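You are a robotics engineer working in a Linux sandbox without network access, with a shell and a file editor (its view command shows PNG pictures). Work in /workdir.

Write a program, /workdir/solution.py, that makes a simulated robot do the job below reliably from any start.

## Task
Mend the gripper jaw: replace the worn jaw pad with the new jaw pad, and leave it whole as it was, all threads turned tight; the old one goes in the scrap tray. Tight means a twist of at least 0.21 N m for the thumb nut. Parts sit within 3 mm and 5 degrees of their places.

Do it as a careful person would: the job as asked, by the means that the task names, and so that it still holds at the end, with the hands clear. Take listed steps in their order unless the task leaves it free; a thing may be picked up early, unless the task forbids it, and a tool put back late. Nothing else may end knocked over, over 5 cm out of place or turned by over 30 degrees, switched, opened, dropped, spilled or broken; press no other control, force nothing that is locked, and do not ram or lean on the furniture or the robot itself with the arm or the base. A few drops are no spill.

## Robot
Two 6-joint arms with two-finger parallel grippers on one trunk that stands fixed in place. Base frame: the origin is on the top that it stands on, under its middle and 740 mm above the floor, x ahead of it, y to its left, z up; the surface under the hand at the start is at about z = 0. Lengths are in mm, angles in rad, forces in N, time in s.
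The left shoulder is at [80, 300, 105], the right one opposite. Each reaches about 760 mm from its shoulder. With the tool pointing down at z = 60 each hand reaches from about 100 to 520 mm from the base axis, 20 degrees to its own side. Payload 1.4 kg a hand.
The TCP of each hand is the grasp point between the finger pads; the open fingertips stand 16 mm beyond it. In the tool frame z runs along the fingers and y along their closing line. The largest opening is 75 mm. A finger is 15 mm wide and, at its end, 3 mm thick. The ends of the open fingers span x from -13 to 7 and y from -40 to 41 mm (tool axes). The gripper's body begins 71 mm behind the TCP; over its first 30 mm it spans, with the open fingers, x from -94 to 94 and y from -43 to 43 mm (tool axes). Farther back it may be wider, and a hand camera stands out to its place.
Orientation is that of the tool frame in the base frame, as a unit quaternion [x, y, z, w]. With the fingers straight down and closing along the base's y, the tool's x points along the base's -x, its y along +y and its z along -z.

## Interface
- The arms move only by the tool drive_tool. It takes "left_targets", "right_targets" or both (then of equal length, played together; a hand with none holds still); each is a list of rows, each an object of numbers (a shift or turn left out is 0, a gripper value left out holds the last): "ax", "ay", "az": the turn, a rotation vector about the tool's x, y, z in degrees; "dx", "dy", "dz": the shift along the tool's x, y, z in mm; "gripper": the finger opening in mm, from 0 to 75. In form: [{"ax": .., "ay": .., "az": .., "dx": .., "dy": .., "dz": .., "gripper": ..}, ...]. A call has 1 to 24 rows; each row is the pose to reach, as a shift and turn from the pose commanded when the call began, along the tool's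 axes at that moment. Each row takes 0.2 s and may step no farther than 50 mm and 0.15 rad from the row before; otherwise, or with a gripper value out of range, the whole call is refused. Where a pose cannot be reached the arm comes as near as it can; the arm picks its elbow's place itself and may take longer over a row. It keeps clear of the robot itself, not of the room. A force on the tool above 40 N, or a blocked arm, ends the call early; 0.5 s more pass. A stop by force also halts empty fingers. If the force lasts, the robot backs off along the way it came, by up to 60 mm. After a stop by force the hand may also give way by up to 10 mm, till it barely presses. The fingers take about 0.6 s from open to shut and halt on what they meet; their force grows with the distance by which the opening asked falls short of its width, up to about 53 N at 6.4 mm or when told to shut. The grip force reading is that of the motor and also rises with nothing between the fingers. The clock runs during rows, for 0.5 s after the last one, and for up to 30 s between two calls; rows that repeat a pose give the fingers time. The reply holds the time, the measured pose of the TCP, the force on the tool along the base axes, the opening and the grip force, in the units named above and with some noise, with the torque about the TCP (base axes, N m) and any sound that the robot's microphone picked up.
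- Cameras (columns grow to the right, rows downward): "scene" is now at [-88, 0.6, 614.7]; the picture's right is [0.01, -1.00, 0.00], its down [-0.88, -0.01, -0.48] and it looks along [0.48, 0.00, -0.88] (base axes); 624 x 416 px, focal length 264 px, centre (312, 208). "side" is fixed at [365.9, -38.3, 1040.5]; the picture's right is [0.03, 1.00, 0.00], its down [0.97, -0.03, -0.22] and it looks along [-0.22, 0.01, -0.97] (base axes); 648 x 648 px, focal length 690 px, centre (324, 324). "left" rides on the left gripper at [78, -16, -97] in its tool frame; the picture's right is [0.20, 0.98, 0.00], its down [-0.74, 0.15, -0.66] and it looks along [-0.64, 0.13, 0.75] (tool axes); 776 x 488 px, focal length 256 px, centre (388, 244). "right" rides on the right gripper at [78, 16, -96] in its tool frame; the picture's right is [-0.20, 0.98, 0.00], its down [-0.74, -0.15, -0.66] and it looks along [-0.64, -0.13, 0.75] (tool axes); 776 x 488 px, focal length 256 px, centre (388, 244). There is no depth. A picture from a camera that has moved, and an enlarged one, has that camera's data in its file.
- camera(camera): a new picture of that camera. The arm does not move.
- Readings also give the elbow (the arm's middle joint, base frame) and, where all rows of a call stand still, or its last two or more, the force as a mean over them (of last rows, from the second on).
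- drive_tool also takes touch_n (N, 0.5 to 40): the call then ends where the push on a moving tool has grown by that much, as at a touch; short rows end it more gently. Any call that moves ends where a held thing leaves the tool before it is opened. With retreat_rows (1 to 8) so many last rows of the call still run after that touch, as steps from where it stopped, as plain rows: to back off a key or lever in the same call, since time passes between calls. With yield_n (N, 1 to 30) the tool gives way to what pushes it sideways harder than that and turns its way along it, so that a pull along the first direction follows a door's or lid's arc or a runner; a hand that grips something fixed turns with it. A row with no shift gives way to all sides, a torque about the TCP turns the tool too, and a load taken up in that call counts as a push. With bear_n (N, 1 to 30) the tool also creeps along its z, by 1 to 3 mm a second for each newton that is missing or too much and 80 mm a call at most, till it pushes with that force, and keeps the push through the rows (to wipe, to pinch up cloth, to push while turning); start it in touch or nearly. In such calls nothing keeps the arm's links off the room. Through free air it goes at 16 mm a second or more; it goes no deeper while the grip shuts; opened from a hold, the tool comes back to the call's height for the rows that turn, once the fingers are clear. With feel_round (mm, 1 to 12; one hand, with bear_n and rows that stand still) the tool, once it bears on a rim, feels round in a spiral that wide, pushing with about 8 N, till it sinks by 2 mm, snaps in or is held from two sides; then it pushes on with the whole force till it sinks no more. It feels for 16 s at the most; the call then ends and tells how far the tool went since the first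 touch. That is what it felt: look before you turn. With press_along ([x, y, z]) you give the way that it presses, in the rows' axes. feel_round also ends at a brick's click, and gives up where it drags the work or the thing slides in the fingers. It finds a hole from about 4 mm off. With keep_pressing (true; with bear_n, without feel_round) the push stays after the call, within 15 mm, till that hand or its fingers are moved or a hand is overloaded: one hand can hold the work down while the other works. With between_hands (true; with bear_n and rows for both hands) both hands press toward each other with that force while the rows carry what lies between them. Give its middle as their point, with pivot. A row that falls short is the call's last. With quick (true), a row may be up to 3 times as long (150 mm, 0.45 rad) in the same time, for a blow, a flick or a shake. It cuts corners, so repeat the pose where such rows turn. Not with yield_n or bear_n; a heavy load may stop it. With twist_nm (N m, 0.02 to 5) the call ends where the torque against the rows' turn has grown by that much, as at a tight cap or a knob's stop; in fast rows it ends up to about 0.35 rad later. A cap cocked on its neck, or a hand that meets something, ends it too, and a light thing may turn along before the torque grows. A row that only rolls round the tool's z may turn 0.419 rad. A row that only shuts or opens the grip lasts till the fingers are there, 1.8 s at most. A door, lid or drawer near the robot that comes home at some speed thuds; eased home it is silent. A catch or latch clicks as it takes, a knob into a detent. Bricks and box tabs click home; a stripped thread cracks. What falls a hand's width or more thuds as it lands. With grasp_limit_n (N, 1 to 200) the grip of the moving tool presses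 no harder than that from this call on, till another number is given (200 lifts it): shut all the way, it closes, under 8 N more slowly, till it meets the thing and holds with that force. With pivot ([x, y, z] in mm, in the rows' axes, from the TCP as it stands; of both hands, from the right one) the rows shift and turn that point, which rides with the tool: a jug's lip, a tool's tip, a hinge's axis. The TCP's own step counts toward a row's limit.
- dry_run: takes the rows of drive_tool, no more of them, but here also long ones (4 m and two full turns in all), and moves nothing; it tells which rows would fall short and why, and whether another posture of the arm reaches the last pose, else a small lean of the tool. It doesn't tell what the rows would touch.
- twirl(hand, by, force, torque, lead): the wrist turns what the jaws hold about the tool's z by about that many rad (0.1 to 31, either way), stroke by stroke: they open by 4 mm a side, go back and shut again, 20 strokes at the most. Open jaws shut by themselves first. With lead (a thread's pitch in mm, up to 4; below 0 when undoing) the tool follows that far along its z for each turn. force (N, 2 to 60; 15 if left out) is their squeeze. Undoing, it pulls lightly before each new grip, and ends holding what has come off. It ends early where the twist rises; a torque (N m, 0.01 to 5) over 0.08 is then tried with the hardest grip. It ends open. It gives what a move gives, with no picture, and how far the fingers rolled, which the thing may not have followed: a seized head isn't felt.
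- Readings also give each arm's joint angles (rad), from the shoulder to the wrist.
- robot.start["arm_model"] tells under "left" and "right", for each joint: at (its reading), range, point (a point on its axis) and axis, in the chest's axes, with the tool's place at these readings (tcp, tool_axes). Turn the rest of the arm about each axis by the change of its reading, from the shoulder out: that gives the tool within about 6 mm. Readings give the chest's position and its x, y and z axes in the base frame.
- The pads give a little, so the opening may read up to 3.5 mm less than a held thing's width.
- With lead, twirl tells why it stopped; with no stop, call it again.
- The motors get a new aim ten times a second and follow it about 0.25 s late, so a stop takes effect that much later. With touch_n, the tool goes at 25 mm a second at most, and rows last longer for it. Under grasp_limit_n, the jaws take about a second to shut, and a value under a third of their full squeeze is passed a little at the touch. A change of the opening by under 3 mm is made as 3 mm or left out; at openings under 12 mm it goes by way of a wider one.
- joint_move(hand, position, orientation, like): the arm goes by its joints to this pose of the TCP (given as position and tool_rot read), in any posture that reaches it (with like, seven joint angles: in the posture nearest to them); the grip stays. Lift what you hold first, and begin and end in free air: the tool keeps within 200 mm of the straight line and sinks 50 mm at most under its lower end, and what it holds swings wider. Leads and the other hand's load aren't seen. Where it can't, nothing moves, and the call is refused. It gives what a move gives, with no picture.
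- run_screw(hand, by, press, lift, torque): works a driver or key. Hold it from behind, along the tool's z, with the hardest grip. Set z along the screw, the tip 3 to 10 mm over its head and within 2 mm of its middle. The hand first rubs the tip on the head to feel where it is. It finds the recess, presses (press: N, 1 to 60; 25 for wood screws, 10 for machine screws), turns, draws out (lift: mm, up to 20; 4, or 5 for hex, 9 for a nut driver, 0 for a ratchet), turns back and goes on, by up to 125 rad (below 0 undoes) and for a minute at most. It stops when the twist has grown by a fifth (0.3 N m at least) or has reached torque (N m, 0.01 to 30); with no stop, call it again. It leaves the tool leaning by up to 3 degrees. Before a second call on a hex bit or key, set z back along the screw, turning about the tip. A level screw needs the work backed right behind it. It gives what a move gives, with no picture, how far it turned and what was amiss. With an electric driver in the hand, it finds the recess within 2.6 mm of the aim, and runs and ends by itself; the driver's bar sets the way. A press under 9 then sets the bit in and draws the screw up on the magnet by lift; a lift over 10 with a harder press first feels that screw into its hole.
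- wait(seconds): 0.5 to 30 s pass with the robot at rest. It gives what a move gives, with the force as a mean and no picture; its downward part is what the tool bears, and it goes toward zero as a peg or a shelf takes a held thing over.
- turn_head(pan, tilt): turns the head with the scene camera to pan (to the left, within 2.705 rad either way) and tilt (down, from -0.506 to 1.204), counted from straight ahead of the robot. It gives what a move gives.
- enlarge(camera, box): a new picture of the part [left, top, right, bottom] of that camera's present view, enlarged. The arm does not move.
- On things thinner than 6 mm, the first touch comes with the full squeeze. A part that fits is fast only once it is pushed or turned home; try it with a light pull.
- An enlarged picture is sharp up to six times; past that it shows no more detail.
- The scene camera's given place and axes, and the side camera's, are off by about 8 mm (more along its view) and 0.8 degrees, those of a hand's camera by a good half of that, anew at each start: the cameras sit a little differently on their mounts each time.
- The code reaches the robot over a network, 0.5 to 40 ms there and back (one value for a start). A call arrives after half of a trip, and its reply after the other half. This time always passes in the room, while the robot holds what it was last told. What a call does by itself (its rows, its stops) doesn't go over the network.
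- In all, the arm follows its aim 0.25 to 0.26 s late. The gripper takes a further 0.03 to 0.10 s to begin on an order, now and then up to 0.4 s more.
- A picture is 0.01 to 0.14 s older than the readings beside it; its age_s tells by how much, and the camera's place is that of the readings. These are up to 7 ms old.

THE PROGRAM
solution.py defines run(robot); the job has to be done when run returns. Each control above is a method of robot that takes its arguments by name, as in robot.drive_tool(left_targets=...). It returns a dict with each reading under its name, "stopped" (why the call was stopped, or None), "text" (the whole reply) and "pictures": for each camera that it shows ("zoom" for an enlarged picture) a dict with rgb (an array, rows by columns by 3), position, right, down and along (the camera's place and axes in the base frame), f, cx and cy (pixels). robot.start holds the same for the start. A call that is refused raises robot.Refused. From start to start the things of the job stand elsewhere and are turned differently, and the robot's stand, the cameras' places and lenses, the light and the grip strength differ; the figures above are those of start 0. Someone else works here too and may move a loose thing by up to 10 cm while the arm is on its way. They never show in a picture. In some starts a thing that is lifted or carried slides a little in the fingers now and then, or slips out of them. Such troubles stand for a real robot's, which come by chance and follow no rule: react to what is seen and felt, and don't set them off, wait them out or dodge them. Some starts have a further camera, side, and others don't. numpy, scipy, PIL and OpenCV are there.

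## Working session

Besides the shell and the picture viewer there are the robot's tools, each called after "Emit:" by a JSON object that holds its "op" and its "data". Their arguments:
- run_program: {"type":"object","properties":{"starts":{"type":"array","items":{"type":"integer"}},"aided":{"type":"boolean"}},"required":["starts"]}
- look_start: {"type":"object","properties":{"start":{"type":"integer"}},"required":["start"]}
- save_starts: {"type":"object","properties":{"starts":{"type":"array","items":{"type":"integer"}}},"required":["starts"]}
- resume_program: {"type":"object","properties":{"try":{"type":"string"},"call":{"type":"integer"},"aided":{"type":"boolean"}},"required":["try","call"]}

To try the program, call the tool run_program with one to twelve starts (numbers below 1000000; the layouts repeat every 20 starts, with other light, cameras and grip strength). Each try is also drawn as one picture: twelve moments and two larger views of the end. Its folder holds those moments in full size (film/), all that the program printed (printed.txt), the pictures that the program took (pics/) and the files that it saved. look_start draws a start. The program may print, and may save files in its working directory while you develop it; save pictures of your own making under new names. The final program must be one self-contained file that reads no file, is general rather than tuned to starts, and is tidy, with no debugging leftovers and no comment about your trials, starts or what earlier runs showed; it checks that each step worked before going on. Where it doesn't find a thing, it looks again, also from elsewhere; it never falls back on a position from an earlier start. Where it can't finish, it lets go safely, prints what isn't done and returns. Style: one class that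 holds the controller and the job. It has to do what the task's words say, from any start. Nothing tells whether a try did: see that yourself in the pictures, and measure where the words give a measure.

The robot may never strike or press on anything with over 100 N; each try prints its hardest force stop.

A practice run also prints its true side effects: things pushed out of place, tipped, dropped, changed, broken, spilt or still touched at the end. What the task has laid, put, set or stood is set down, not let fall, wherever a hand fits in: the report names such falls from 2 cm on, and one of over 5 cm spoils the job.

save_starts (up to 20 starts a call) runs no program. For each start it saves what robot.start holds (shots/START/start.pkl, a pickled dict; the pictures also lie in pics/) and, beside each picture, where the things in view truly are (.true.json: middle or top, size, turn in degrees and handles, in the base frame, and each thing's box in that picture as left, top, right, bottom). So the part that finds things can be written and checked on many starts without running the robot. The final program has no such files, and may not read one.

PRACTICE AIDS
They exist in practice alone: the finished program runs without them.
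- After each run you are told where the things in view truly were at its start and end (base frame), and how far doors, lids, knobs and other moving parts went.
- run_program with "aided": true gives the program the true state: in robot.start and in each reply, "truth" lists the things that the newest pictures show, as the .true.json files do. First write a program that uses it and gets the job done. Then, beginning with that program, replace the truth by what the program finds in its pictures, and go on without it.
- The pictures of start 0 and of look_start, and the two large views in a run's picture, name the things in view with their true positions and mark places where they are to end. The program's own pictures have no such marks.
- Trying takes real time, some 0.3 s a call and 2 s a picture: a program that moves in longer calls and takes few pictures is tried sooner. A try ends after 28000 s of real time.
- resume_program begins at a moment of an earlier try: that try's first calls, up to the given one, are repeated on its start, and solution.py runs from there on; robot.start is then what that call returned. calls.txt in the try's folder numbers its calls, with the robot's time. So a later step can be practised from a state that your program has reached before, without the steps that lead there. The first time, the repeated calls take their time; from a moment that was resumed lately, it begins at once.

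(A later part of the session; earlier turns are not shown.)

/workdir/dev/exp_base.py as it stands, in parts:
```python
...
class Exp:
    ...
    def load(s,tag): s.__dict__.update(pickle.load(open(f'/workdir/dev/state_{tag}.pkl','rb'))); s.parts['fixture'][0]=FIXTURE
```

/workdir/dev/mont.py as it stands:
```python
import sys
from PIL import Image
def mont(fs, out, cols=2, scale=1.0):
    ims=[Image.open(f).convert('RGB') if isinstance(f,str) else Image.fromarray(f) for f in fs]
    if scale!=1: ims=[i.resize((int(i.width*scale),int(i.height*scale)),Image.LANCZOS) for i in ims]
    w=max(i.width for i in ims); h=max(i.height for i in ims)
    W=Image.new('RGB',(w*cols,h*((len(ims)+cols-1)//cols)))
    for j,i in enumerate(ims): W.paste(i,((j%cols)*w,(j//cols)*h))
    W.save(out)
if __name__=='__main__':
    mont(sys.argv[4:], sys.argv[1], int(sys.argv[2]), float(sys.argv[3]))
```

```bash
cd /workdir/dev; cat exp_base.py; cat load.py show.py model.py
```

```text
import sys; sys.path.insert(0,'/workdir/dev')
from vis import *
import pickle, time
np.set_printoptions(precision=2, suppress=True, linewidth=170)
def upright(yaw, lean=0):
    c, s = np.cos(np.radians(yaw)), np.sin(np.radians(yaw))
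    return np.array([[c, s, 0], [s, -c, 0], [0, 0, -1.]])@pose(turn=(0,-np.radians(lean),0))[:3,:3]
FIXTURE=[block((-45,85),(-150,150),(0,10),'blue',1.8), block((-30,30),(-125,125),(10,33),'steel',.7)]+[block((30,76),(k*45-16,k*45+16),(10,23),'steel',2.7) for k in(1,-1)]+[drum(0,k*90,3.9,(33,54.5),'steel') for k in(1,-1)]
FRAME=[block((-26,26),(k*50,k*110),(0,10),'black') for k in(1,-1)]+[block((k*16,k*26),(-50,50),(0,10),'black') for k in(1,-1)]
NUT=[drum(0,0,14,(11,24),'brass'),drum(0,0,7.6,(0,11),'brass')]
def PAD(paint): return [block((-22,22),(-56,56),(0,4),paint),block((-14.4,14.4),(-48.4,48.4),(4,24.4),paint)]
MOUNT={'left':pose((78.2,-16.2,-95.9),rotvec(np.array([[0.2029,0.9792,0],[-0.7385,0.153,-0.6567],[-0.643,0.1334,0.7542]]).T)),
       'right':pose((78.2,16.2,-95.9),rotvec(np.array([[-0.2029,0.9792,0],[-0.7385,-0.153,-0.6567],[-0.643,-0.1334,0.7542]]).T))}
JOINTS=[0,1,3,4,5,6]
def gap(a,b): return np.r_[b[:3,3]-a[:3,3],rotvec(b[:3,:3]@a[:3,:3].T)]
def nudge(a,e): return pose(a[:3,3]+e[:3],pose(turn=e[3:])[:3,:3]@a[:3,:3])
LOCAL=np.array([.7,.7,.7,.005,.005,.005])
class Exp:
    def __init__(s,robot):
        s.r=robot; s.last=robot.start; s.log=[]; s.n=0
        s.mount=dict(MOUNT); s.model=robot.start.get('arm_model')
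        s.x={h:np.r_[np.zeros(4),-.025,0,0,.025,.015,np.zeros(8)][[0,4,1,2,3,5,7,8,9,10,11,12,13,14,15,16,16]] for h in MOUNT}
        s.P={h:np.diag(np.r_[.015,.015,.02,.025,.04,.06,.008,.008,5,5,3,LOCAL]**2) for h in MOUNT}
        s.parts={}; s.held={}
    def setup(s,x,y):
        F=pose((x,y,0)); s.parts=dict(fixture=[FIXTURE,F],frame=[FRAME,F@pose((0,0,33))],nutleft=[NUT,F@pose((0,90,43))],nutright=[NUT,F@pose((0,-90,43))],old=[PAD('brown'),F@pose((0,0,29))])
    def call(s,name,**kw):
        r=getattr(s.r,name)(**kw); s.n+=1
        if 'left_position' in r: s.last=r
        s.log.append((name,kw,dict(r),dict(s.last,pictures=None)))
        return r
    def truth(s,name):
        t=s.log[-1][2].get('truth'); t=t['things'] if isinstance(t,dict) else t
        return [(x['centre'],x['yaw'],x['tilt']) for x in t or [] if x['name']==name]
    def chain(s,h,q):
        m=s.model[h]; T=pose((0,0,105)); pts=[];ax=[]
        for i,v in zip(JOINTS,q):
            a=np.array(m['axis'][i]); a/=np.linalg.norm(a); p=np.array(m['point'][i])
            pts.append(carry(T,p)); ax.append(T[:3,:3]@a); R=pose(turn=a*(v-m['at'][i])); R[:3,3]=p-R[:3,:3]@p; T=T@R
        T=T@pose(m['tcp'],rotvec(np.array(m['tool_axes']).T)); pts=np.array(pts); ax=np.array(ax)
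        J=np.vstack([np.cross(ax,T[:3,3]-pts).T,ax.T])
        tq=(np.cross((pts[4]+T[:3,3])/2-pts,[0,0,-1])*ax).sum(1)/300
        return T,J,np.hstack([J,(J*tq)[:,1:3],np.eye(6)[:,:3],np.eye(6)])
    def q(s,h): return np.array(s.last[h+'_joint angles'])[JOINTS]
    def solve(s,h,T,q):
        for i in range(30):
            R,J,A=s.chain(h,q); e=gap(nudge(R,A@s.x[h]),T); w=np.array([1,1,1,200,200,200])
            if np.linalg.norm(e*w)<.05: break
            Jw=J*w[:,None]; d=np.linalg.solve(Jw.T@Jw+np.eye(6)*25,Jw.T@(e*w)); q=q+d/max(1,abs(d).max()/.4)
        return q,A@s.x[h]
    def read(s,h): return pose(s.last[h+'_position'],Rotation.from_quat(s.last[h+'_tool_rot']).as_matrix())
    def tool(s,h): return nudge(s.read(h),s.chain(h,s.q(h))[2]@s.x[h])
    def path(s,h,poses,grip=None,hold=0,**kw):
        q=s.q(h); rows=[]; back=inverse(s.read(h))
        for T in poses:
            q,e=s.solve(h,T,q); rel=back@nudge(T,-e)
            row=dict(zip(('dx','dy','dz','ax','ay','az'),map(float,np.r_[rel[:3,3],np.degrees(rotvec(rel))])))
            if grip is not None: row['gripper']=grip
            rows.append(row)
        return s.call('drive_tool',**{h+'_targets':rows+rows[-1:]*hold},**kw)
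    def line(s,h,T,step=30,**kw):
        t=s.tool(h); e=gap(t,T); n=int(max(1,np.ceil(np.linalg.norm(e[:3])/step),np.ceil(np.linalg.norm(e[3:])/.13)))
        return s.path(h,[nudge(t,e*i/n) for i in range(1,n+1)],**kw)
    def rel(s,h,d,**kw): return s.line(h,nudge(s.tool(h),np.r_[d,0,0,0]),**kw)
    def grip(s,h,g,hold=0,**kw): return s.call('drive_tool',**{h+'_targets':[dict(gripper=g)]*(1+hold)},**kw)
    def roll(s,h,a,dz=0,step=.4,grip=None,**kw):
        n=int(np.ceil(abs(a)/step)); rows=[dict(az=float(np.degrees(a)*i/n),dz=dz*i/n) for i in range(1,n+1)]
        if grip is not None:
            for r in rows: r['gripper']=grip
        return s.call('drive_tool',**{h+'_targets':rows},**kw)
    def go(s,h,T,tries=1,tol=.7,quiet=False,**kw):
        r=s.last
        for i in range(tries):
            e=gap(s.tool(h),T)
            if i and np.linalg.norm(e[:3])<tol and np.linalg.norm(e[3:])<.01: break
            r=s.line(h,T,**kw)
        e=gap(T,s.tool(h))
        if not quiet: print(s.n,'go',h,T[:3,3],'miss',e[:3],np.degrees(e[3:]),'F',r[h+'_force'],r['stopped'] or '',i)
        return r
    def shot(s,h,focus=None,size=None):
        ps=[dict(s.call('camera',camera=h)['pictures'][h])]
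        if focus is not None:
            X=carry(inverse(s.tool(h)@s.mount[h]),focus); u=project(ps[0],X); r=np.clip(size*ps[0]['f']/X[2],41,200)
            u=np.clip(u,[r*1.59,r],[776-r*1.59,488-r])
            ps.append(dict(s.call('enlarge',camera=h,box=[int(x) for x in np.r_[u-[r*1.59,r],u+[r*1.59,r]]])['pictures']['zoom']))
        return ps
    def bodies(s,h):
        W=inverse(s.tool(h)@s.mount[h]); names=list(s.parts)+['fingers']
        b=[(sh,W@T) for sh,T in s.parts.values()]+[(finger_shapes(s.last[h+'_gripper_width']),inverse(s.mount[h]))]
        if h in s.held: names.append('held'); b.append((s.held[h][0],inverse(s.mount[h])@s.held[h][1]))
        return names,b,W
    def calib(s,h):
        ps=s.shot(h,s.tool(h)[:3,3],50)
        b=[(finger_shapes(s.last[h+'_gripper_width']),inverse(s.mount[h]))]
        M,sh,db=fit(ps,b,[0],np.eye(4),[5,5,5,.005,.005,.005]); s.mount[h]=inverse(M@b[0][1])
        print('calib',h,s.mount[h][:3,3]-MOUNT[h][:3,3],np.degrees(rotvec(MOUNT[h]@inverse(s.mount[h]))),'share %.2f'%sh,db[:3])
    def look(s,h,focus=None,size=45,use=None,find=None,fsig=(3,3,3,.03,.03,.03)):
        ps=s.shot(h,focus,size); names,b,W=s.bodies(h)
        if h in s.held:
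            M,sh,db=fit(ps,b,[len(b)-1],b[-1][1],s.held[h][2]); b[-1]=(b[-1][0],M@b[-1][1]); s.held[h][1]=s.mount[h]@b[-1][1]
            print('   held',s.held[h][1][:3,3],'axis',np.degrees(s.held[h][1][:2,2]),'share %.2f'%sh,db[:3],np.degrees(db[3:]))
        mv=[i for i,n in enumerate(names) if n in(use or ['fixture']) and n!=find]
        A=s.chain(h,s.q(h))[2]; P=s.P[h]; P[11:,11:]+=np.diag(LOCAL**2); t=s.tool(h)
        M,sh,db=fit(ps,b,mv,W@pose(t[:3,3]),2*np.sqrt(np.diag(A@P@A.T)))
        e=gap(t,inverse(M@W)@inverse(s.mount[h]))
        if sh>.4:
            K=P@A.T@np.linalg.inv(A@P@A.T+np.diag(db**2)); s.x[h]=s.x[h]+K@e; s.P[h]=P-K@A@P
        true=s.tool(h)
        print(s.n,'look',h,true[:3,3],'tilt',np.degrees(true[:2,2]),'chg',e[:3],np.degrees(e[3:]),'share %.2f'%sh,db[:3])
        if h in s.held: T=true@s.held[h][1]; print('   held at',T[:3,3],'tilt',np.degrees(T[:2,2]),'yaw %.1f'%np.degrees(np.arctan2(T[1,0],T[0,0])))
        if find:
            names,b,W=s.bodies(h); i=names.index(find); M,sh,db=fit(ps,b,[i],b[i][1],fsig); T=s.parts[find][1]=inverse(W)@M@b[i][1]
            print('   ',find,T[:3,3],'tilt',np.degrees(T[:2,2]),'yaw %.1f'%np.degrees(np.arctan2(T[1,0],T[0,0])),'share %.2f'%sh,db[:3],np.degrees(db[3:]))
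        return ps
    def brief(s,r,h,tag=''):
        extra=[l[:70] for l in r['text'].split('\n') if not l.startswith(('left_','right_','chest','head','left j','right j'))]
        print(s.n,tag,' '.join(extra),'| at',s.tool(h)[:3,3],'F',r[h+'_force'],'M',r[h+'_moment'],'w',r[h+'_gripper_width'],r[h+'_finger_force'],'roll',r[h+'_joint angles'][6])
    def state(s): return dict(mount=s.mount,x=s.x,P=s.P,parts=s.parts,held=s.held,model=s.model,n0=s.n+getattr(s,'n0',0))
    def save(s,tag=None):
        pickle.dump((dict(s.r.start),s.log),open('log.pkl','wb'))
        if tag: pickle.dump(s.state(),open(f'/workdir/dev/state_{tag}.pkl','wb')); print('saved',tag,'at call',s.state()['n0'])
    def load(s,tag): s.__dict__.update(pickle.load(open(f'/workdir/dev/state_{tag}.pkl','rb'))); s.parts['fixture'][0]=FIXTURE
import pickle, numpy as np
from scipy.spatial.transform import Rotation as Rot
np.set_printoptions(precision=2, suppress=True, linewidth=170)
def pics(run):
    s,log=pickle.load(open(f'/workdir/runs/{run}/log.pkl','rb'))
    out=[]
    for i,(n,kw,r,last) in enumerate(log):
        for c,p in r['pictures'].items():
            p=dict(p); h=kw['camera']; p['cam']=h; p['zoom']=c=='zoom'; p['i']=i; p['last']=last; p['truth']=r.get('truth')
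            if h in('left','right'):
                T=np.eye(4); T[:3,:3]=Rot.from_quat(last[h+'_tool_rot']).as_matrix(); T[:3,3]=last[h+'_position']; p['tool']=T; p['grip']=last[h+'_gripper_width']
            out.append(p)
    return out
import sys
from load import *
from mont import mont
run=sys.argv[1]; sc=float(sys.argv[2]); cols=int(sys.argv[3]); want=list(map(int,sys.argv[4:]))
P={p['i']+1:p for p in pics(run)}
if not want: print(list(P))
else: mont([P[i]['rgb'] for i in want],'/tmp/a.png',cols,sc)
from vis import *
D=dict(px0=-45,px1=85,py=150,pz=8,pb=1,bx=30,by=125,bb=1,fx=26,fy=110,nr=14,nh=12,sr=8,wx=16.5,wy=50,tx=15,ty=48,tz=26,tb=1,
       cx0=30,cx1=75,cy=45,cw=15,cz=28,cb=2,bz=33)
def fixture(D):
    g=type('o',(),D)
    s=[block((g.px0,g.px1),(-g.py,g.py),(0,g.pz),'blue',g.pb), block((-g.bx,g.bx),(-g.by,g.by),(g.pz-3,g.bz),'steel',g.bb)]
    for k in(1,-1):
        s.append(block((g.cx0,g.cx1),(k*g.cy-g.cw,k*g.cy+g.cw),(g.pz-3,g.cz),'steel',g.cb))
    return s
def frame(D):
    g=type('o',(),D)
    return [block((-g.fx,g.fx),(k*g.wy,k*g.fy),(0,10),'black') for k in(1,-1)]+[block((k*g.wx,k*g.fx),(-g.wy,g.wy),(0,10),'black') for k in(1,-1)]
def nut(D):
    g=type('o',(),D)
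    return [drum(0,0,g.nr,(24-g.nh,24),'brass'),drum(0,0,g.sr,(0,24-g.nh),'brass')]
def pad(D,paint):
    g=type('o',(),D)
    return [block((-22,22),(-56,56),(0,4),paint),block((-g.tx,g.tx),(-g.ty,g.ty),(1,g.tz),paint,g.tb)]
def campose(p): return pose(p['position'],np.array([p['right'],p['down'],p['along']]).T)
def ortho(T): return pose(T[:3,3],rotvec(T))
def draw(p,bodies,moving,col=(0,255,0)):
    im=p['rgb'].copy(); X,n,c,t=outline(p,bodies,moving,4)
    for u in project(p,X): cv2.circle(im,tuple(((u-.5)*16).astype(int)),10,col,-1,cv2.LINE_AA,4)
    return im
```

```bash
cd /workdir/dev; for f in e4.py e5.py e6.py e7.py mont.py; do echo "#### $f"; cat $f; done; ls /workdir/shots/0 /workdir/shots/0/pics; cat /workdir/shots/0/pics/*scene.true.json | head -c 3500
```

```text
#### e4.py
def run(robot):
    s=Exp(robot); s.setup(250,-30); h='left'
    print(s.x)
    try:
        for k,y in(('left',296),('right',-296)):
            s.go(k,pose((270,y,130),upright(180))); s.calib(k)
        N=np.array([250,60,62.])
        s.go(h,pose(N+[0,0,40],upright(128)),grip=46); s.look(h,N)
        s.go(h,pose(N+[0,0,30],upright(45)),2); s.look(h,N)
        s.go(h,pose(N,upright(45)),4); s.look(h,N)
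        s.go(h,pose(N,upright(45)),4)
        s.save('nut0')
        for i in range(16):
            s.brief(s.grip(h,0,grasp_limit_n=40),h,'shut')
            r=s.path(h,[pose(N+[0,0,.6*k/22],upright(45+170*k/22)) for k in range(1,23)]); s.brief(r,h,'turn')
            s.brief(s.rel(h,[0,0,4]),h,'pull')
            s.look(h,N,find='nutleft'); print(s.truth('thumb nut'))
            z=s.parts['nutleft'][1][2,3]
            if z>43+16 or z-N[2]+19>2.5: break
            N[2]=z+19
            s.brief(s.rel(h,[0,0,-4]),h,'back')
            s.grip(h,44)
            s.brief(s.roll(h,np.radians(170)),h,'return')
            s.go(h,pose(N,upright(45)),3,tol=1)
    finally: s.save('nut1')
#### e5.py
def run(robot):
    s=Exp(robot); s.load('nut1'); h='left'
    try:
        N=np.array([250,60,68.6])
        s.brief(s.grip(h,0,grasp_limit_n=30),h,'shut')
        s.held[h]=[NUT,inverse(s.tool(h))@s.parts.pop('nutleft')[1],(2,1,2,.05,.05,.001)]
        s.brief(s.rel(h,[0,0,25],step=5),h,'lift')
        s.look(h,N,35)
        s.go(h,pose(N+[0,20,25],upright(110))); s.look(h,(250,60,50),25)
        s.call('enlarge',camera='scene',box=[262,170,384,235])
        P=np.array([160,130,0.])
        s.go(h,pose(P+[0,0,80],upright(120))); s.go(h,pose(P+[0,0,35],upright(120)),2); s.look(h,P+[0,0,20],40)
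        s.brief(s.rel(h,[0,0,-24],step=2,touch_n=4),h,'down')
        s.look(h,P+[0,0,20],40); print(s.truth('thumb nut'))
        s.brief(s.grip(h,44),h,'open'); s.parts['nutleft']=[NUT,s.tool(h)@s.held.pop(h)[1]]
        s.rel(h,[0,0,50]); s.look(h,P,40,find='nutleft',use=['fixture']); print(s.truth('thumb nut'))
        s.go(h,pose((270,250,130),upright(180)))
        h='right'; N=np.array([250,-120,62.])
        s.go(h,pose(N+[0,0,40],upright(-136)),grip=46); s.look(h,N)
        y0=-136-97
        s.go(h,pose(N+[0,0,30],upright(y0)),2); s.look(h,N)
        for i in range(12):
            s.go(h,pose(N,upright(y0)),2,tol=1)
            s.grip(h,0,grasp_limit_n=30)
            r=s.path(h,[pose(N+[0,0,.68*k/24],upright(y0+194*k/24)) for k in range(1,25)]); s.brief(r,h,'turn')
            N[2]+=.68
            if i>=8:
                s.brief(s.rel(h,[0,0,10],step=2,touch_n=8),h,'pull')
                s.look(h,N,find='nutright'); print(s.truth('thumb nut'))
                if s.parts['nutright'][1][2,3]>53: break
                s.go(h,pose(N,upright(y0+194)))
            s.grip(h,44)
            s.roll(h,np.radians(194))
        s.held[h]=[NUT,inverse(s.tool(h))@s.parts.pop('nutright')[1],(2,1,2,.05,.05,.001)]
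        s.brief(s.rel(h,[0,0,25],step=5),h,'lift')
        s.look(h,N,35)
        P=np.array([150,-150,0.])
        s.go(h,pose(P+[0,0,80],upright(-120))); s.go(h,pose(P+[0,0,35],upright(-120)),2); s.look(h,P+[0,0,20],40)
        s.brief(s.rel(h,[0,0,-24],step=2,touch_n=4),h,'down')
        s.look(h,P+[0,0,20],40); print(s.truth('thumb nut'))
        s.brief(s.grip(h,44),h,'open'); s.parts['nutright']=[NUT,s.tool(h)@s.held.pop(h)[1]]
        s.rel(h,[0,0,60]); s.look(h,P,40,find='nutright',use=['fixture']); print(s.truth('thumb nut'))
        s.go(h,pose((250,-100,90),upright(-90)),grip=70); s.look(h,(250,-120,50),25)
        s.go(h,pose((250,-30,90),upright(-90))); s.look(h,(250,-30,50),60)
    finally: s.save('nuts_off')
#### e6.py
def run(robot):
    s=Exp(robot); s.load('nuts_off'); h='right'
    flat=(2,2,.2,.002,.002,.02)
    try:
        C=np.array([250,-30,0.]); R=upright(-90)
        s.go(h,pose(C+[0,0,70],R),2,grip=66); s.look(h,C+[0,0,43],60,find='frame',fsig=flat)
        s.go(h,pose(C+[0,0,51],R),3); s.look(h,C+[0,0,43],60,find='frame',fsig=flat)
        s.go(h,pose(C+[0,0,50.5],R),3)
        s.brief(s.grip(h,0,grasp_limit_n=200),h,'shut')
        s.held[h]=[FRAME,inverse(s.tool(h))@s.parts.pop('frame')[1],(2,2,2,.03,.02,.02)]
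        s.look(h,C+[0,0,43],60)
        for z in(56,62,70,82):
            s.brief(s.line(h,pose(C+[0,0,z],R),step=2),h,'lift')
            s.look(h,C+[0,0,43],60); print(s.truth('clamp frame'),s.truth('worn jaw pad'))
        s.brief(s.call('wait',seconds=1),h)
        s.call('enlarge',camera='scene',box=[262,170,384,235])
        P=np.array([140,-10,0.])
        s.go(h,pose(P+[0,0,85],R)); s.go(h,pose(P+[0,0,30],R),2); s.look(h,P+[0,0,20],60)
        s.brief(s.rel(h,[0,0,-17],step=2,touch_n=10),h,'down')
        s.look(h,P+[0,0,10],60); print(s.truth('clamp frame'))
        s.brief(s.grip(h,66),h,'open'); s.parts['frame']=[FRAME,s.tool(h)@s.held.pop(h)[1]]
        s.rel(h,[0,0,70]); s.look(h,P,80,find='frame')
        s.go(h,pose(C+[0,0,85],R),2,grip=48); s.look(h,C+[0,0,43],60,find='old',fsig=flat)
        s.go(h,pose(C+[0,0,53],R),3); s.look(h,C+[0,0,43],60,find='old',fsig=flat)
        s.brief(s.grip(h,0,grasp_limit_n=25),h,'shut')
        s.held[h]=[PAD('brown'),inverse(s.tool(h))@s.parts.pop('old')[1],(2,2,2,.03,.02,.02)]
        s.brief(s.line(h,pose(C+[0,0,90],R),step=4),h,'lift'); s.look(h,C+[0,0,43],60); print(s.truth('worn jaw pad'))
        s.save('pad_up')
        s.go(h,pose(C+[-60,-60,95],upright(-120))); s.look(h,C+[0,0,33],70)
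        s.call('enlarge',camera='scene',box=[262,170,384,235])
        s.call('enlarge',camera='side',box=[240,360,420,470])
    finally: s.save()
#### e7.py
def run(robot):
    s=Exp(robot); s.load('pad_up'); h='right'
    s.held[h][2]=(2,.5,2,.01,.03,.01)
    try:
        C=np.array([250,-30,29.])
        def at(off,z): return pose(C+[off[0],off[1],z])@inverse(s.held[h][1])
        def where(): return (s.tool(h)@s.held[h][1])[:3,3]-C
        for mode,off in (('plain',(0,0)),('plain',(0,0)),('feel',(2.5,0)),('feel',(0,2.5)),('feel',(-2.5,-2.5)),('own',(2.5,0)),('own',(0,2.5)),('own',(-2.5,-2.5))):
            print('=====',mode,off)
            s.go(h,at(off,9),2,quiet=True); s.look(h,C+[0,0,10],60)
            s.go(h,at(off,7),4,tol=.5)
            if mode=='plain':
                s.brief(s.line(h,at(off,-4),step=1.5),h,'down'); print(where())
                s.brief(s.rel(h,[0,0,-3],step=1.5),h,'down'); print(where())
            elif mode=='feel':
                r=s.call('drive_tool',right_targets=[{}]*3,bear_n=8,feel_round=4); s.brief(r,h,'feel'); print(r['text'].split('\n')[-3:],where())
            else:
                s.brief(s.line(h,at(off,0),step=1.5),h,'down'); print(where())
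                t=s.tool(h)
                for rad in (2,4):
                    ps=[nudge(t,np.r_[rad*np.sin(np.pi*k/24)**.5*np.cos(k*np.pi/6),rad*np.sin(np.pi*k/24)**.5*np.sin(k*np.pi/6),0,0,0,0]) for k in range(1,25)]
                    s.brief(s.path(h,ps,bear_n=4),h,'spiral'); print(where())
                    if where()[2]<1.5: break
                    t=s.tool(h)
            s.look(h,C+[0,0,10],60); print(s.truth('worn jaw pad'))
            s.brief(s.rel(h,[0,0,14],step=3),h,'up')
    finally: s.save()
#### mont.py
import sys
from PIL import Image
def mont(fs, out, cols=2, scale=1.0):
    ims=[Image.open(f).convert('RGB') if isinstance(f,str) else Image.fromarray(f) for f in fs]
    if scale!=1: ims=[i.resize((int(i.width*scale),int(i.height*scale)),Image.LANCZOS) for i in ims]
    w=max(i.width for i in ims); h=max(i.height for i in ims)
    W=Image.new('RGB',(w*cols,h*((len(ims)+cols-1)//cols)))
    for j,i in enumerate(ims): W.paste(i,((j%cols)*w,(j//cols)*h))
    W.save(out)
if __name__=='__main__':
    mont(sys.argv[4:], sys.argv[1], int(sys.argv[2]), float(sys.argv[3]))
/workdir/shots/0:
pics
start.pkl

/workdir/shots/0/pics:
000_left.json
000_left.png
000_left.true.json
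000_right.json
000_right.png
000_right.true.json
000_scene.json
000_scene.png
000_scene.true.json
000_side.json
000_side.png
000_side.true.json
{"time_s": 0.0, "things": [{"name": "new jaw pad", "centre": [252.0, 298.0, 13.0], "size": [112.0, 44.0, 26.0], "yaw": -57.0, "tilt": 0, "foot_top_z": [0.0, 26.0], "box": [180, 195, 225, 228]}, {"name": "clamp frame", "centre": [250.0, -30.0, 38.0], "size": [220.0, 52.0, 10.0], "yaw": -90.0, "tilt": 0, "foot_top_z": [33.0, 43.0], "box": [280, 194, 366, 214]}, {"name": "thumb nut", "centre": [250.0, 60.0, 55.0], "size": [28.0, 28.0, 24.0], "yaw": -90.0, "tilt": 0, "foot_top_z": [43.0, 67.0], "box": [282, 194, 294, 206]}, {"name": "thumb nut", "centre": [250.0, -120.0, 55.0], "size": [28.0, 28.0, 24.0], "yaw": -90.0, "tilt": 0, "foot_top_z": [43.0, 67.0], "box": [353, 193, 364, 205]}, {"name": "worn jaw pad", "centre": [250.0, -30.0, 42.0], "size": [112.0, 44.0, 26.0], "yaw": -90.0, "tilt": 0, "foot_top_z": [29.0, 55.0], "box": [304, 196, 342, 208]}, {"name": "jaw scrap", "top": [260.0, -320.0, 4.0], "size": [164.0, 104.0], "yaw": -90.0}, {"name": "scrap tray", "centre": [260.0, -320.0, 18.0], "size": [170.0, 110.0, 35.0], "yaw": -90.0, "tilt": 0, "foot_top_z": [0.0, 35.0], "box": [394, 182, 462, 223]}, {"name": "marker pen", "centre": [620.0, 440.0, 9.0], "size": [135.0, 20.0, 18.0], "yaw": -75.0, "tilt": 0, "foot_top_z": [0.0, 18.0]}, {"name": "leaflet", "centre": [455.0, 8.0, 133.0], "size": [420.0, 193.0, 265.0], "yaw": -86.0, "tilt": 0, "foot_top_z": [0.0, 265.0], "box": [214, 55, 393, 182]}, {"name": "folding rule", "centre": [620.0, -510.0, 17.0], "size": [235.0, 17.0, 34.0], "yaw": -97.0, "tilt": 0, "foot_top_z": [0.0, 34.0], "box": [453, 103, 480, 116]}]}
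```

View /workdir/start0/pics/000_scene.png

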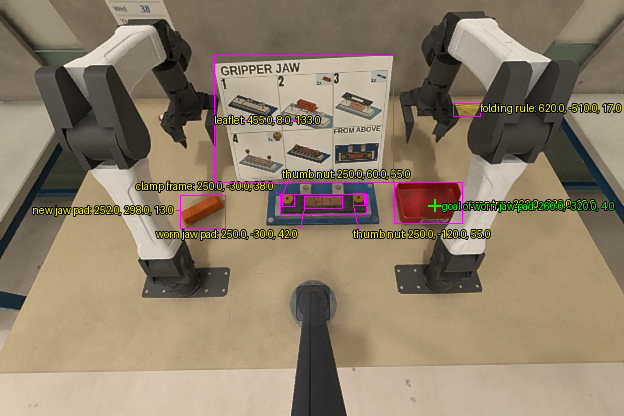

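```bash
cd /workdir; cat runs/009_start0/printed.txt | head -120; ls runs/009_start0
```

```text
===== plain (0, 0)
   held [-1.04 -0.71 25.21] axis [1.18 1.74] share 0.81 [0.12 0.15 0.35] [0.45 0.46 0.19]
4 look right [248.84 -31.35  62.77] tilt [-0.97 -1.23] chg [ 0.33 -0.26  0.23] [-0.11  0.13  0.  ] share 0.92 [0.16 0.24 0.21]
   held at [249.13 -30.84  37.54] tilt [-0.77  0.04] yaw 0.0
8 go right [250.05 -30.52  61.23] miss [ 0.47  0.92 -0.69] [-0.01 -0.03  0.3 ] F [-0.4, -0.1, -2.2]  3
9 down t: 444.5 | at [249.59 -30.78  52.58] F [1.6, 2.7, 2.8] M [0.08, 0.0, -0.07] w 28.8 24.9 roll -0.616
[-0.44 -0.26 -1.65]
10 down t: 445.4 | at [249.69 -30.68  52.38] F [2.0, 2.0, 3.5] M [0.14, -0.09, 0.0] w 28.8 24.6 roll -0.616
[-0.31 -0.12 -1.85]
   held [-1.33 -0.19 23.23] axis [1.32 1.16] share 0.54 [0.14 0.46 0.45] [0.52 0.53 0.2 ]
12 look right [249.03 -30.5   52.34] tilt [-1.67 -1.22] chg [-0.69  0.2  -0.04] [-0.16  0.06  0.2 ] share 0.94 [0.14 0.22 0.22]
   held at [248.54 -29.67  29.09] tilt [ 0.52 -0.1 ] yaw 0.5
[([249.0, -31.0, 43.0], -90.0, 2)]
13 up t: 447.1 | at [250.07 -31.54  59.8 ] F [-3.2, -3.4, -2.4] M [0.1, -0.05, -0.04] w 28.8 25.1 roll -0.618
===== plain (0, 0)
   held [-0.85 -0.18 23.51] axis [2.19 1.04] share 0.95 [0.1  0.21 0.25] [0.35 0.43 0.16]
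17 look right [249.43 -31.6   60.32] tilt [-1.45 -1.6 ] chg [ 1.09  0.44 -0.35] [ 0.2   0.03 -0.18] share 0.92 [0.16 0.24 0.21]
   held at [249.03 -31.41  36.81] tilt [ 0.39 -0.58] yaw 0.1
21 go right [250.24 -29.96  59.52] miss [0.44 0.06 0.95] [-0.03 -0.27  0.22] F [0.8, 1.4, -0.4]  3
22 down t: 453.8 | at [249.23 -29.16  52.68] F [2.9, 4.0, 4.0] M [0.16, -0.03, 0.04] w 28.8 25.1 roll -0.597
[-0.87  0.82  0.16]
23 down t: 454.7 | at [249.52 -29.26  52.38] F [0.8, 1.1, 4.6] M [0.23, -0.05, 0.02] w 28.8 24.5 roll -0.597
[-0.61  0.69 -0.14]
   held [-0.46  0.21 22.6 ] axis [1.82 1.07] share 0.83 [0.12 0.31 0.29] [0.4  0.54 0.2 ]
25 look right [249.3  -30.38  52.98] tilt [-0.74 -2.38] chg [-0.23 -1.23  0.66] [-0.27 -0.05 -0.02] share 0.92 [0.14 0.23 0.23]
   held at [248.8  -30.85  30.39] tilt [-0.34  0.56] yaw 0.1
[([249.0, -31.0, 44.0], -90.0, 2)]
26 up t: 456.4 | at [248.75 -31.78  55.86] F [-0.2, -1.3, -1.8] M [0.05, -0.02, 0.01] w 28.8 25.4 roll -0.599
===== feel (2.5, 0)
   held [-0.97 -0.37 23.91] axis [2.54 1.45] share 0.83 [0.15 0.13 0.29] [0.36 0.52 0.21]
30 look right [253.48 -28.04  60.8 ] tilt [-0.75 -1.73] chg [-0.93  1.96 -0.44] [ 0.29 -0.21  0.32] share 0.91 [0.16 0.23 0.19]
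   held at [253.54 -27.8   36.87] tilt [-0.72 -0.8 ] yaw 0.1
34 go right [252.74 -29.91  59.93] miss [ 0.47 -0.06  0.29] [-0.11 -0.18  0.06] F [0.8, 1.5, 0.1]  3
35 feel t: 478.3 the right tool went since the first touch: [-0.4, 0.2, -3.7] | at [252.64 -30.2   51.71] F [-3.2, 3.2, 10.3] M [-0.39, -0.21, -0.03] w 28.8 24.7 roll -0.607
['chest position: [-0.1, 0.0, 104.9]', 'chest axes: [[1.0, 0.0, 0.0001], [0.0, 1.0, 0.0], [-0.0001, 0.0, 1.0]]', 'head pan, tilt: [0.009, 1.07]'] [ 2.95 -0.19 -1.22]
   held [-1.13  0.43 21.93] axis [2.91 0.51] share 0.64 [0.18 0.46 0.5 ] [0.52 0.51 0.22]
37 look right [252.32 -31.24  52.97] tilt [-0.2  -2.49] chg [-0.33 -1.12  1.37] [-0.32  0.06 -0.09] share 0.94 [0.14 0.21 0.21]
   held at [251.81 -31.06  31.02] tilt [-0.31 -0.42] yaw 0.2
[([252.0, -32.0, 45.0], -90.0, 0)]
38 up t: 480.1 | at [252.94 -31.37  54.12] F [-2.6, 0.2, 1.6] M [-0.25, -0.15, -0.1] w 28.8 24.7 roll -0.611
===== feel (0, 2.5)
   held [-1.92 -0.26 23.68] axis [3.84 0.88] share 0.87 [0.15 0.35 0.35] [0.4  0.58 0.2 ]
42 look right [255.76 -24.73  56.43] tilt [-0.25 -1.96] chg [ 1.3  -0.78 -0.97] [ 0.06  0.23 -0.25] share 0.92 [0.16 0.2  0.18]
   held at [255.92 -23.62  32.69] tilt [-0.64 -1.89] yaw 0.3
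46 go right [250.1  -27.83  59.76] miss [-0.17 -0.44 -0.02] [-0.18  0.09 -0.11] F [4.6, 5.7, -1.2]  3
47 feel t: 502.5 the right tool went since the first touch: [-0.3, -0.7, -1.0] | at [248.35 -29.07  50.38] F [0.4, -1.3, 9.3] M [0.28, 0.17, 0.01] w 28.8 25.4 roll -0.588
['chest position: [-0.1, 0.0, 104.9]', 'chest axes: [[1.0, 0.0, 0.0001], [0.0, 1.0, 0.0], [-0.0001, 0.0, 1.0]]', 'head pan, tilt: [0.009, 1.07]'] [-0.95  2.09 -2.34]
   held [-1.73 -0.57 22.99] axis [ 3.71 -0.19] share 0.64 [0.42 0.42 0.54] [0.49 1.1  0.24]
49 look right [248.68 -29.49  50.66] tilt [ 1.17 -1.94] chg [ 0.34 -0.47  0.3 ] [-0.15 -0.13  0.01] share 0.94 [0.13 0.22 0.23]
   held at [249.72 -28.54  27.64] tilt [-0.98 -1.77] yaw 1.5
[([249.0, -30.0, 42.0], -90.0, 1)]
50 up t: 504.2 | at [248.5  -29.89  51.22] F [-0.7, -1.5, 1.5] M [0.03, 0.03, 0.0] w 28.8 25.2 roll -0.59
===== feel (-2.5, -2.5)
   held [-1.64 -0.07 23.42] axis [4.37 0.29] share 0.90 [0.12 0.26 0.29] [0.38 0.5  0.18]
54 look right [246.03 -33.17  56.39] tilt [-0.37 -4.59] chg [-0.33  2.24 -1.33] [ 0.18 -0.03  0.21] share 0.93 [0.15 0.26 0.25]
   held at [245.97 -33.41  32.91] tilt [0.01 0.23] yaw -0.1
56 go right [247.56 -32.35  59.48] miss [-0.11 -0.    0.28] [ 0.24  0.18 -0.2 ] F [0.8, 1.0, -1.5]  2
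57 feel t: 525.2 the right tool went since the first touch: [0.3, 0.3, -1.5] | at [246.98 -32.39  52.25] F [1.1, 3.3, 10.0] M [-0.41, 0.17, -0.04] w 28.8 25.5 roll -0.586
['chest position: [-0.1, 0.0, 104.9]', 'chest axes: [[1.0, 0.0, 0.0001], [0.0, 1.0, 0.0], [-0.0001, 0.0, 1.0]]', 'head pan, tilt: [0.009, 1.07]'] [-2.52 -1.17 -0.2 ]
   held [-1.58 -0.63 23.39] axis [ 4.09 -0.51] share 0.71 [0.33 0.41 0.54] [0.49 0.92 0.25]
59 look right [246.26 -33.06  53.49] tilt [ 1.04 -1.16] chg [-0.74 -0.74  1.37] [-0.21 -0.02  0.11] share 0.92 [0.13 0.24 0.24]
   held at [247.33 -31.96  30.09] tilt [-0.54 -2.94] yaw 1.3
[([246.0, -33.0, 45.0], -90.0, 1)]
60 up t: 527.0 | at [244.34 -36.3   54.93] F [-0.7, -0.7, -1.7] M [0.01, -0.09, 0.0] w 28.8 25.1 roll -0.59
===== own (2.5, 0)
   held [-1.31 -0.12 23.45] axis [4.2  0.54] share 0.86 [0.15 0.12 0.27] [0.37 0.62 0.22]
64 look right [253.63 -26.99  61.26] tilt [ 0.26 -3.62] chg [ 0.52 -0.23 -0.94] [ 0.17  0.15 -0.24] share 0.93 [0.16 0.23 0.2 ]
   held at [253.9  -27.16  37.78] tilt [-0.94 -0.56] yaw -1.0
68 go right [252.61 -29.6   59.48] miss [ 0.17 -0.93 -1.36] [-0.22  0.31  0.04] F [0.7, 0.6, -0.5]  3
69 down t: 532.8 | at [251.52 -29.22  55.83] F [-0.9, -1.6, -0.5] M [0.0, -0.01, 0.06] w 28.8 25.2 roll -0.588
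[1.38 0.33 3.35]
70 spiral t: 538.1 | at [250.99 -29.29  51.39] F [-1.3, 0.9, 4.0] M [0.26, -0.09, 0.06] w 28.8 25.2 roll -0.583
[ 1.19  0.73 -1.09]
   held [-1.34 -0.89 23.11] axis [ 3.92 -0.52] share 0.65 [0.49 0.39 0.53] [0.49 1.25 0.3 ]
72 look right [250.81 -29.6   52.27] tilt [ 0.07 -3.23] chg [-0.19 -0.34  0.97] [-0.11  0.08  0.02] share 0.95 [0.14 0.22 0.23]
   held at [251.75 -29.58  29.12] tilt [ 0.39 -0.71] yaw 0.7
[([251.0, -30.0, 44.0], -91.0, 2)]
73 up t: 539.9 | at [250.65 -31.08  54.43] F [-1.8, -1.7, -1.2] M [0.05, 0.0, 0.0] w 28.8 24.6 roll -0.585
===== own (0, 2.5)
   held [-0.94  0.39 22.43] axis [3.42 0.15] share 0.84 [0.13 0.12 0.28] [0.36 0.52 0.18]
77 look right [249.98 -26.35  60.08] tilt [ 0.62 -3.99] chg [ 0.61  0.24 -0.99] [ 0.1   0.   -0.15] share 0.94 [0.15 0.25 0.22]
   held at [249.87 -26.96  37.64] tilt [-0.88  0.57] yaw -1.0
81 go right [250.45 -27.11  58.44] miss [-0.05 -0.49 -1.4 ] [-0.23  0.22  0.06] F [-0.5, -0.8, -1.7]  3
82 down t: 545.7 | at [250.69 -27.02  55.36] F [1.1, 1.2, 1.3] M [0.08, -0.05, 0.01] w 28.8 25.2 roll -0.581
[0.25 2.59 3.92]
83 spiral t: 551.0 | at [250.66 -26.85  53.72] F [0.9, 0.3, 6.2] M [0.28, 0.12, 0.01] w 28.8 25.0 roll -0.581
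[0.46 3.28 2.27]
84 spiral t: 556.3 | at [249.63 -25.95  53.16] F [1.1, 0.4, 5.7] M [0.26, 0.14, 0.04] w 28.8 25.5 roll -0.579
[-0.48  4.34  1.71]
   held [-0.35  0.29 21.29] axis [2.48 1.23] share 0.73 [0.16 0.38 0.38] [0.45 0.53 0.21]
86 look right [249.75 -26.62  53.78] tilt [ 0.7  -1.72] chg [ 0.12 -0.73  0.67] [-0.06 -0.02  0.09] share 0.95 [0.14 0.22 0.23]
   held at [249.73 -26.91  32.48] tilt [-1.96 -0.74] yaw 0.2
[([250.0, -27.0, 45.0], -91.0, 1)]
87 up t: 558.1 | at [250.09 -27.08  56.69] F [-3.5, -3.9, -0.8] M [0.02, 0.0, 0.03] w 28.8 24.8 roll -0.581
===== own (-2.5, -2.5)
   held [-0.74 -0.06 23.15] axis [3.5  0.63] share 0.78 [0.14 0.25 0.34] [0.39 0.55 0.19]
91 look right [247.57 -30.8   56.56] tilt [-1.24 -2.88] chg [-0.89  1.81 -0.55] [ 0.07 -0.17  0.17] share 0.92 [0.15 0.25 0.23]
   held at [247.13 -31.23  33.41] tilt [ 0.56 -0.62] yaw -0.0
94 go right [247.71 -31.82  59.15] miss [ 0.28  0.2  -0.13] [-0.01  0.07  0.12] F [-1.6, -1.5, -1.6]  3
95 down t: 563.4 | at [246.86 -32.99  54.36] F [1.4, 1.1, -0.1] M [-0.02, 0.04, 0.05] w 28.8 24.5 roll -0.588
[-3.37 -3.74  2.21]
96 spiral t: 568.8 | at [247.8  -31.89  51.44] F [0.5, 2.4, 6.8] M [-0.32, 0.11, -0.01] w 28.8 24.9 roll -0.581
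[-1.94 -2.26 -0.72]
   held [-0.61 -0.17 22.19] axis [ 3.16 -0.23] share 0.60 [0.15 0.41 0.43] [0.49 0.7  0.21]
98 look right [248.27 -33.19  51.89] tilt [ 0.43 -2.83] chg [ 0.48 -1.42  0.5 ] [-0.15  0.04 -0.07] share 0.93 [0.14 0.23 0.24]
   held at [248.62 -33.68  29.7 ] tilt [-0.25 -0.34] yaw 0.7
[([248.0, -34.0, 44.0], -91.0, 2)]
99 up t: 570.4 | at [247.63 -35.48  54.06] F [-0.8, -1.2, -1.3] M [-0.01, -0.06, -0.01] w 28.8 24.3 roll -0.583
calls.txt
film
film.png
log.pkl
pics
printed.txt
solution.py
```

```bash
cd /workdir/dev; python show.py 009_start0 1 2; python show.py 009_start0 0.9 2 3 4 11 12 48 49
```

```text
[3, 4, 11, 12, 16, 17, 24, 25, 29, 30, 36, 37, 41, 42, 48, 49, 53, 54, 58, 59, 63, 64, 71, 72, 76, 77, 85, 86, 90, 91, 97, 98]
```

View /tmp/a.png

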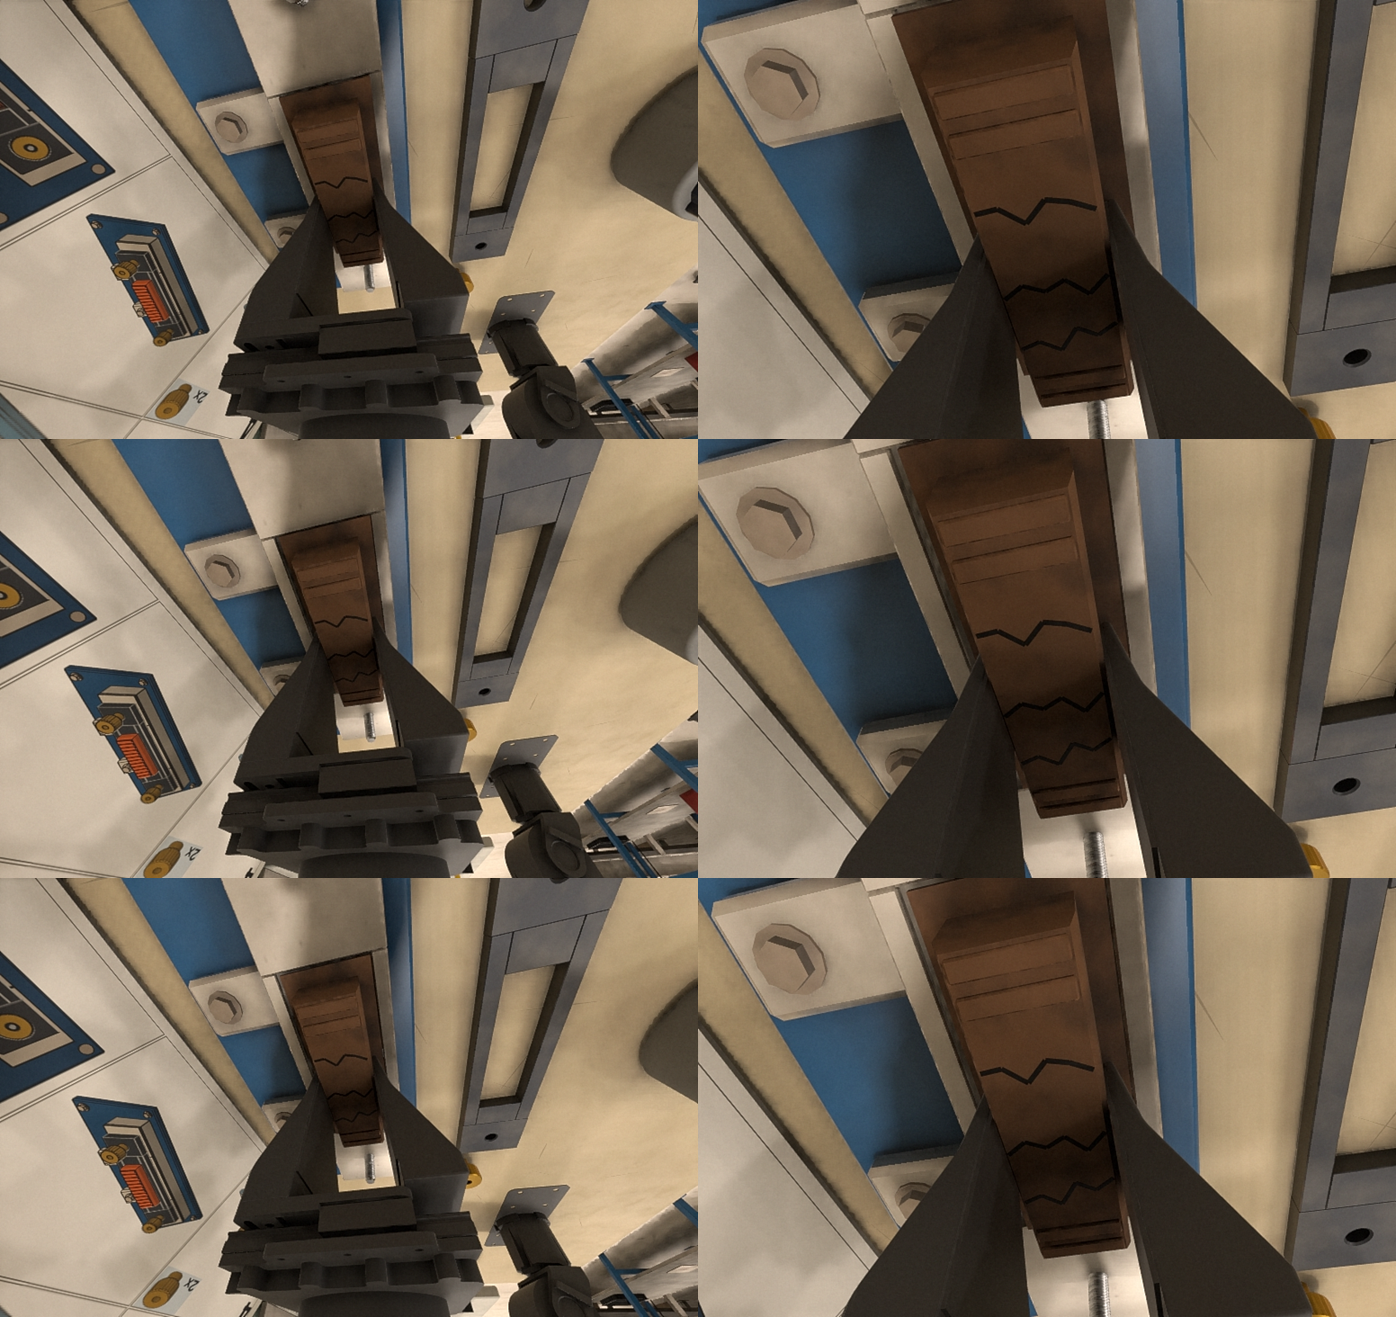

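```bash
cd /workdir/dev; python mont.py /tmp/a.png 4 0.62 $(for i in $(seq 0 19); do echo /workdir/shots/$i/pics/000_scene.png; done); python - <<'E'
import json,pickle,numpy as np
for i in range(20):
    t={}
    for c in ('scene','left','right','side'):
        try:
            for x in json.load(open(f'/workdir/shots/{i}/pics/000_{c}.true.json'))['things']: t[x['name']]=x
        except FileNotFoundError: pass
    g=lambda n:(t[n]['centre'][:2],t[n]['yaw']) if n in t else None
    print(i,g('clamp frame'),'new',g('new jaw pad'),'tray',g('scrap tray'),'leaf',g('leaflet'))
s=pickle.load(open('/workdir/shots/0/start.pkl','rb'))
print(s['arm_model'])
E
```

```text
0 ([250.0, -30.0], -90.0) new ([252.0, 298.0], -57.0) tray ([260.0, -320.0], -90.0) leaf ([455.0, 8.0], -86.0)
1 ([300.0, 20.0], -90.0) new ([254.0, 235.0], -159.0) tray ([310.0, -270.0], -90.0) leaf ([547.0, 66.0], -94.0)
2 ([250.0, -30.0], -90.0) new ([259.0, 240.0], 96.0) tray ([260.0, -320.0], -90.0) leaf ([571.0, -144.0], -84.0)
3 ([250.0, -30.0], -90.0) new ([318.0, 277.0], -13.0) tray ([260.0, -320.0], -90.0) leaf ([572.0, -55.0], -84.0)
4 ([300.0, 20.0], -90.0) new ([265.0, 325.0], 172.0) tray ([310.0, -270.0], -90.0) leaf ([536.0, -52.0], -82.0)
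5 ([250.0, 70.0], -90.0) new ([72.0, 165.0], -160.0) tray ([260.0, -220.0], -90.0) leaf ([468.0, 127.0], -77.0)
6 ([300.0, -80.0], -90.0) new ([192.0, 176.0], -81.0) tray ([310.0, -370.0], -90.0) leaf ([620.0, -35.0], -85.0)
7 ([200.0, 70.0], -90.0) new ([212.0, 393.0], -170.0) tray ([210.0, -220.0], -90.0) leaf ([505.0, 121.0], -82.0)
8 ([250.0, -80.0], -90.0) new ([234.0, 214.0], -3.0) tray ([260.0, -370.0], -90.0) leaf ([565.0, -57.0], -79.0)
9 ([300.0, 120.0], -90.0) new ([189.0, 351.0], 102.0) tray ([310.0, -170.0], -90.0) leaf ([588.0, 84.0], -105.0)
10 ([250.0, -30.0], -90.0) new ([270.0, 237.0], 124.0) tray ([260.0, -320.0], -90.0) leaf ([504.0, 96.0], -86.0)
11 ([200.0, -80.0], -90.0) new ([168.0, 210.0], 59.0) tray ([210.0, -370.0], -90.0) leaf ([496.0, -71.0], -109.0)
12 ([300.0, 20.0], -90.0) new ([194.0, 197.0], -89.0) tray ([310.0, -270.0], -90.0) leaf ([583.0, 2.0], -105.0)
13 ([300.0, -80.0], -90.0) new ([135.0, 64.0], 10.0) tray ([310.0, -370.0], -90.0) leaf ([580.0, -153.0], -97.0)
14 ([300.0, 20.0], -90.0) new ([201.0, 337.0], -56.0) tray ([310.0, -270.0], -90.0) leaf ([543.0, -81.0], -94.0)
15 ([250.0, 70.0], -90.0) new ([263.0, 395.0], 54.0) tray ([260.0, -220.0], -90.0) leaf ([540.0, 177.0], -73.0)
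16 ([300.0, -80.0], -90.0) new ([271.0, 207.0], -23.0) tray ([310.0, -370.0], -90.0) leaf ([549.0, 40.0], -100.0)
17 ([300.0, 20.0], -90.0) new ([229.0, 283.0], -53.0) tray ([310.0, -270.0], -90.0) leaf ([511.0, 10.0], -94.0)
18 ([250.0, -30.0], -90.0) new ([276.0, 300.0], -38.0) tray ([260.0, -320.0], -90.0) leaf ([579.0, 46.0], -91.0)
19 ([250.0, -30.0], -90.0) new ([248.0, 248.0], 133.0) tray ([260.0, -320.0], -90.0) leaf ([457.0, -24.0], -93.0)
{'left': {'at': [0.00663, 0.44698, 0.0, 1.32837, 1.38422, 1.56382, 0.00576], 'range': [[-2.58309, 3.01942], [-1.53589, 2.05949], [0.0, 0.0], [0.03491, 3.05433], [-1.53589, 1.53589], [0.03491, 3.10669], [-2.05949, 2.05949]], 'point': [[60.0, 300.0, -40.9], [80.0, 299.8, 0.0], [80.0, 299.8, 0.0], [194.1, 299.1, 238.1], [446.2, 297.4, 247.1], [484.3, 297.2, 172.4], [444.2, 297.2, 137.8]], 'axis': [[0.0, 0.0, -1.0], [0.0067, 1.0, 0.0], [0.0, 0.0, 0.0], [0.0067, 1.0, 0.0], [0.0067, 1.0, 0.0], [0.9998, -0.0067, -0.0179], [0.018, 0.0069, 0.9998]], 'slides': [False, False, False, False, False, False, False], 'tcp': [397.9, 296.3, 7.6], 'tool_axes': [[-0.9998, 0.0008, 0.018], [0.0007, 1.0, -0.0069], [-0.018, -0.0069, -0.9998]]}, 'right': {'at': [0.00628, 0.46513, 0.0, 1.27758, 1.43152, 1.56539, 0.00576], 'range': [[-2.58309, 3.01942], [-1.53589, 2.05949], [0.0, 0.0], [0.03491, 3.05433], [-1.53589, 1.53589], [0.03491, 3.10669], [-2.05949, 2.05949]], 'point': [[60.0, -300.0, -40.9], [80.0, -299.8, 0.0], [80.0, -299.8, 0.0], [198.4, -299.1, 236.0], [450.1, -297.5, 253.2], [487.1, -297.3, 177.9], [446.5, -297.3, 143.9]], 'axis': [[0.0, 0.0, 1.0], [-0.0064, 1.0, 0.0], [0.0, 0.0, 0.0], [-0.0064, 1.0, 0.0], [-0.0064, 1.0, 0.0], [-0.9994, -0.0064, 0.0328], [-0.0329, 0.0053, -0.9994]], 'slides': [False, False, False, False, False, False, False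], 'tcp': [398.2, -296.7, 14.4], 'tool_axes': [[-0.9995, -0.0005, 0.0328], [-0.0003, 1.0, 0.0053], [-0.0329, 0.0053, -0.9994]]}}
```

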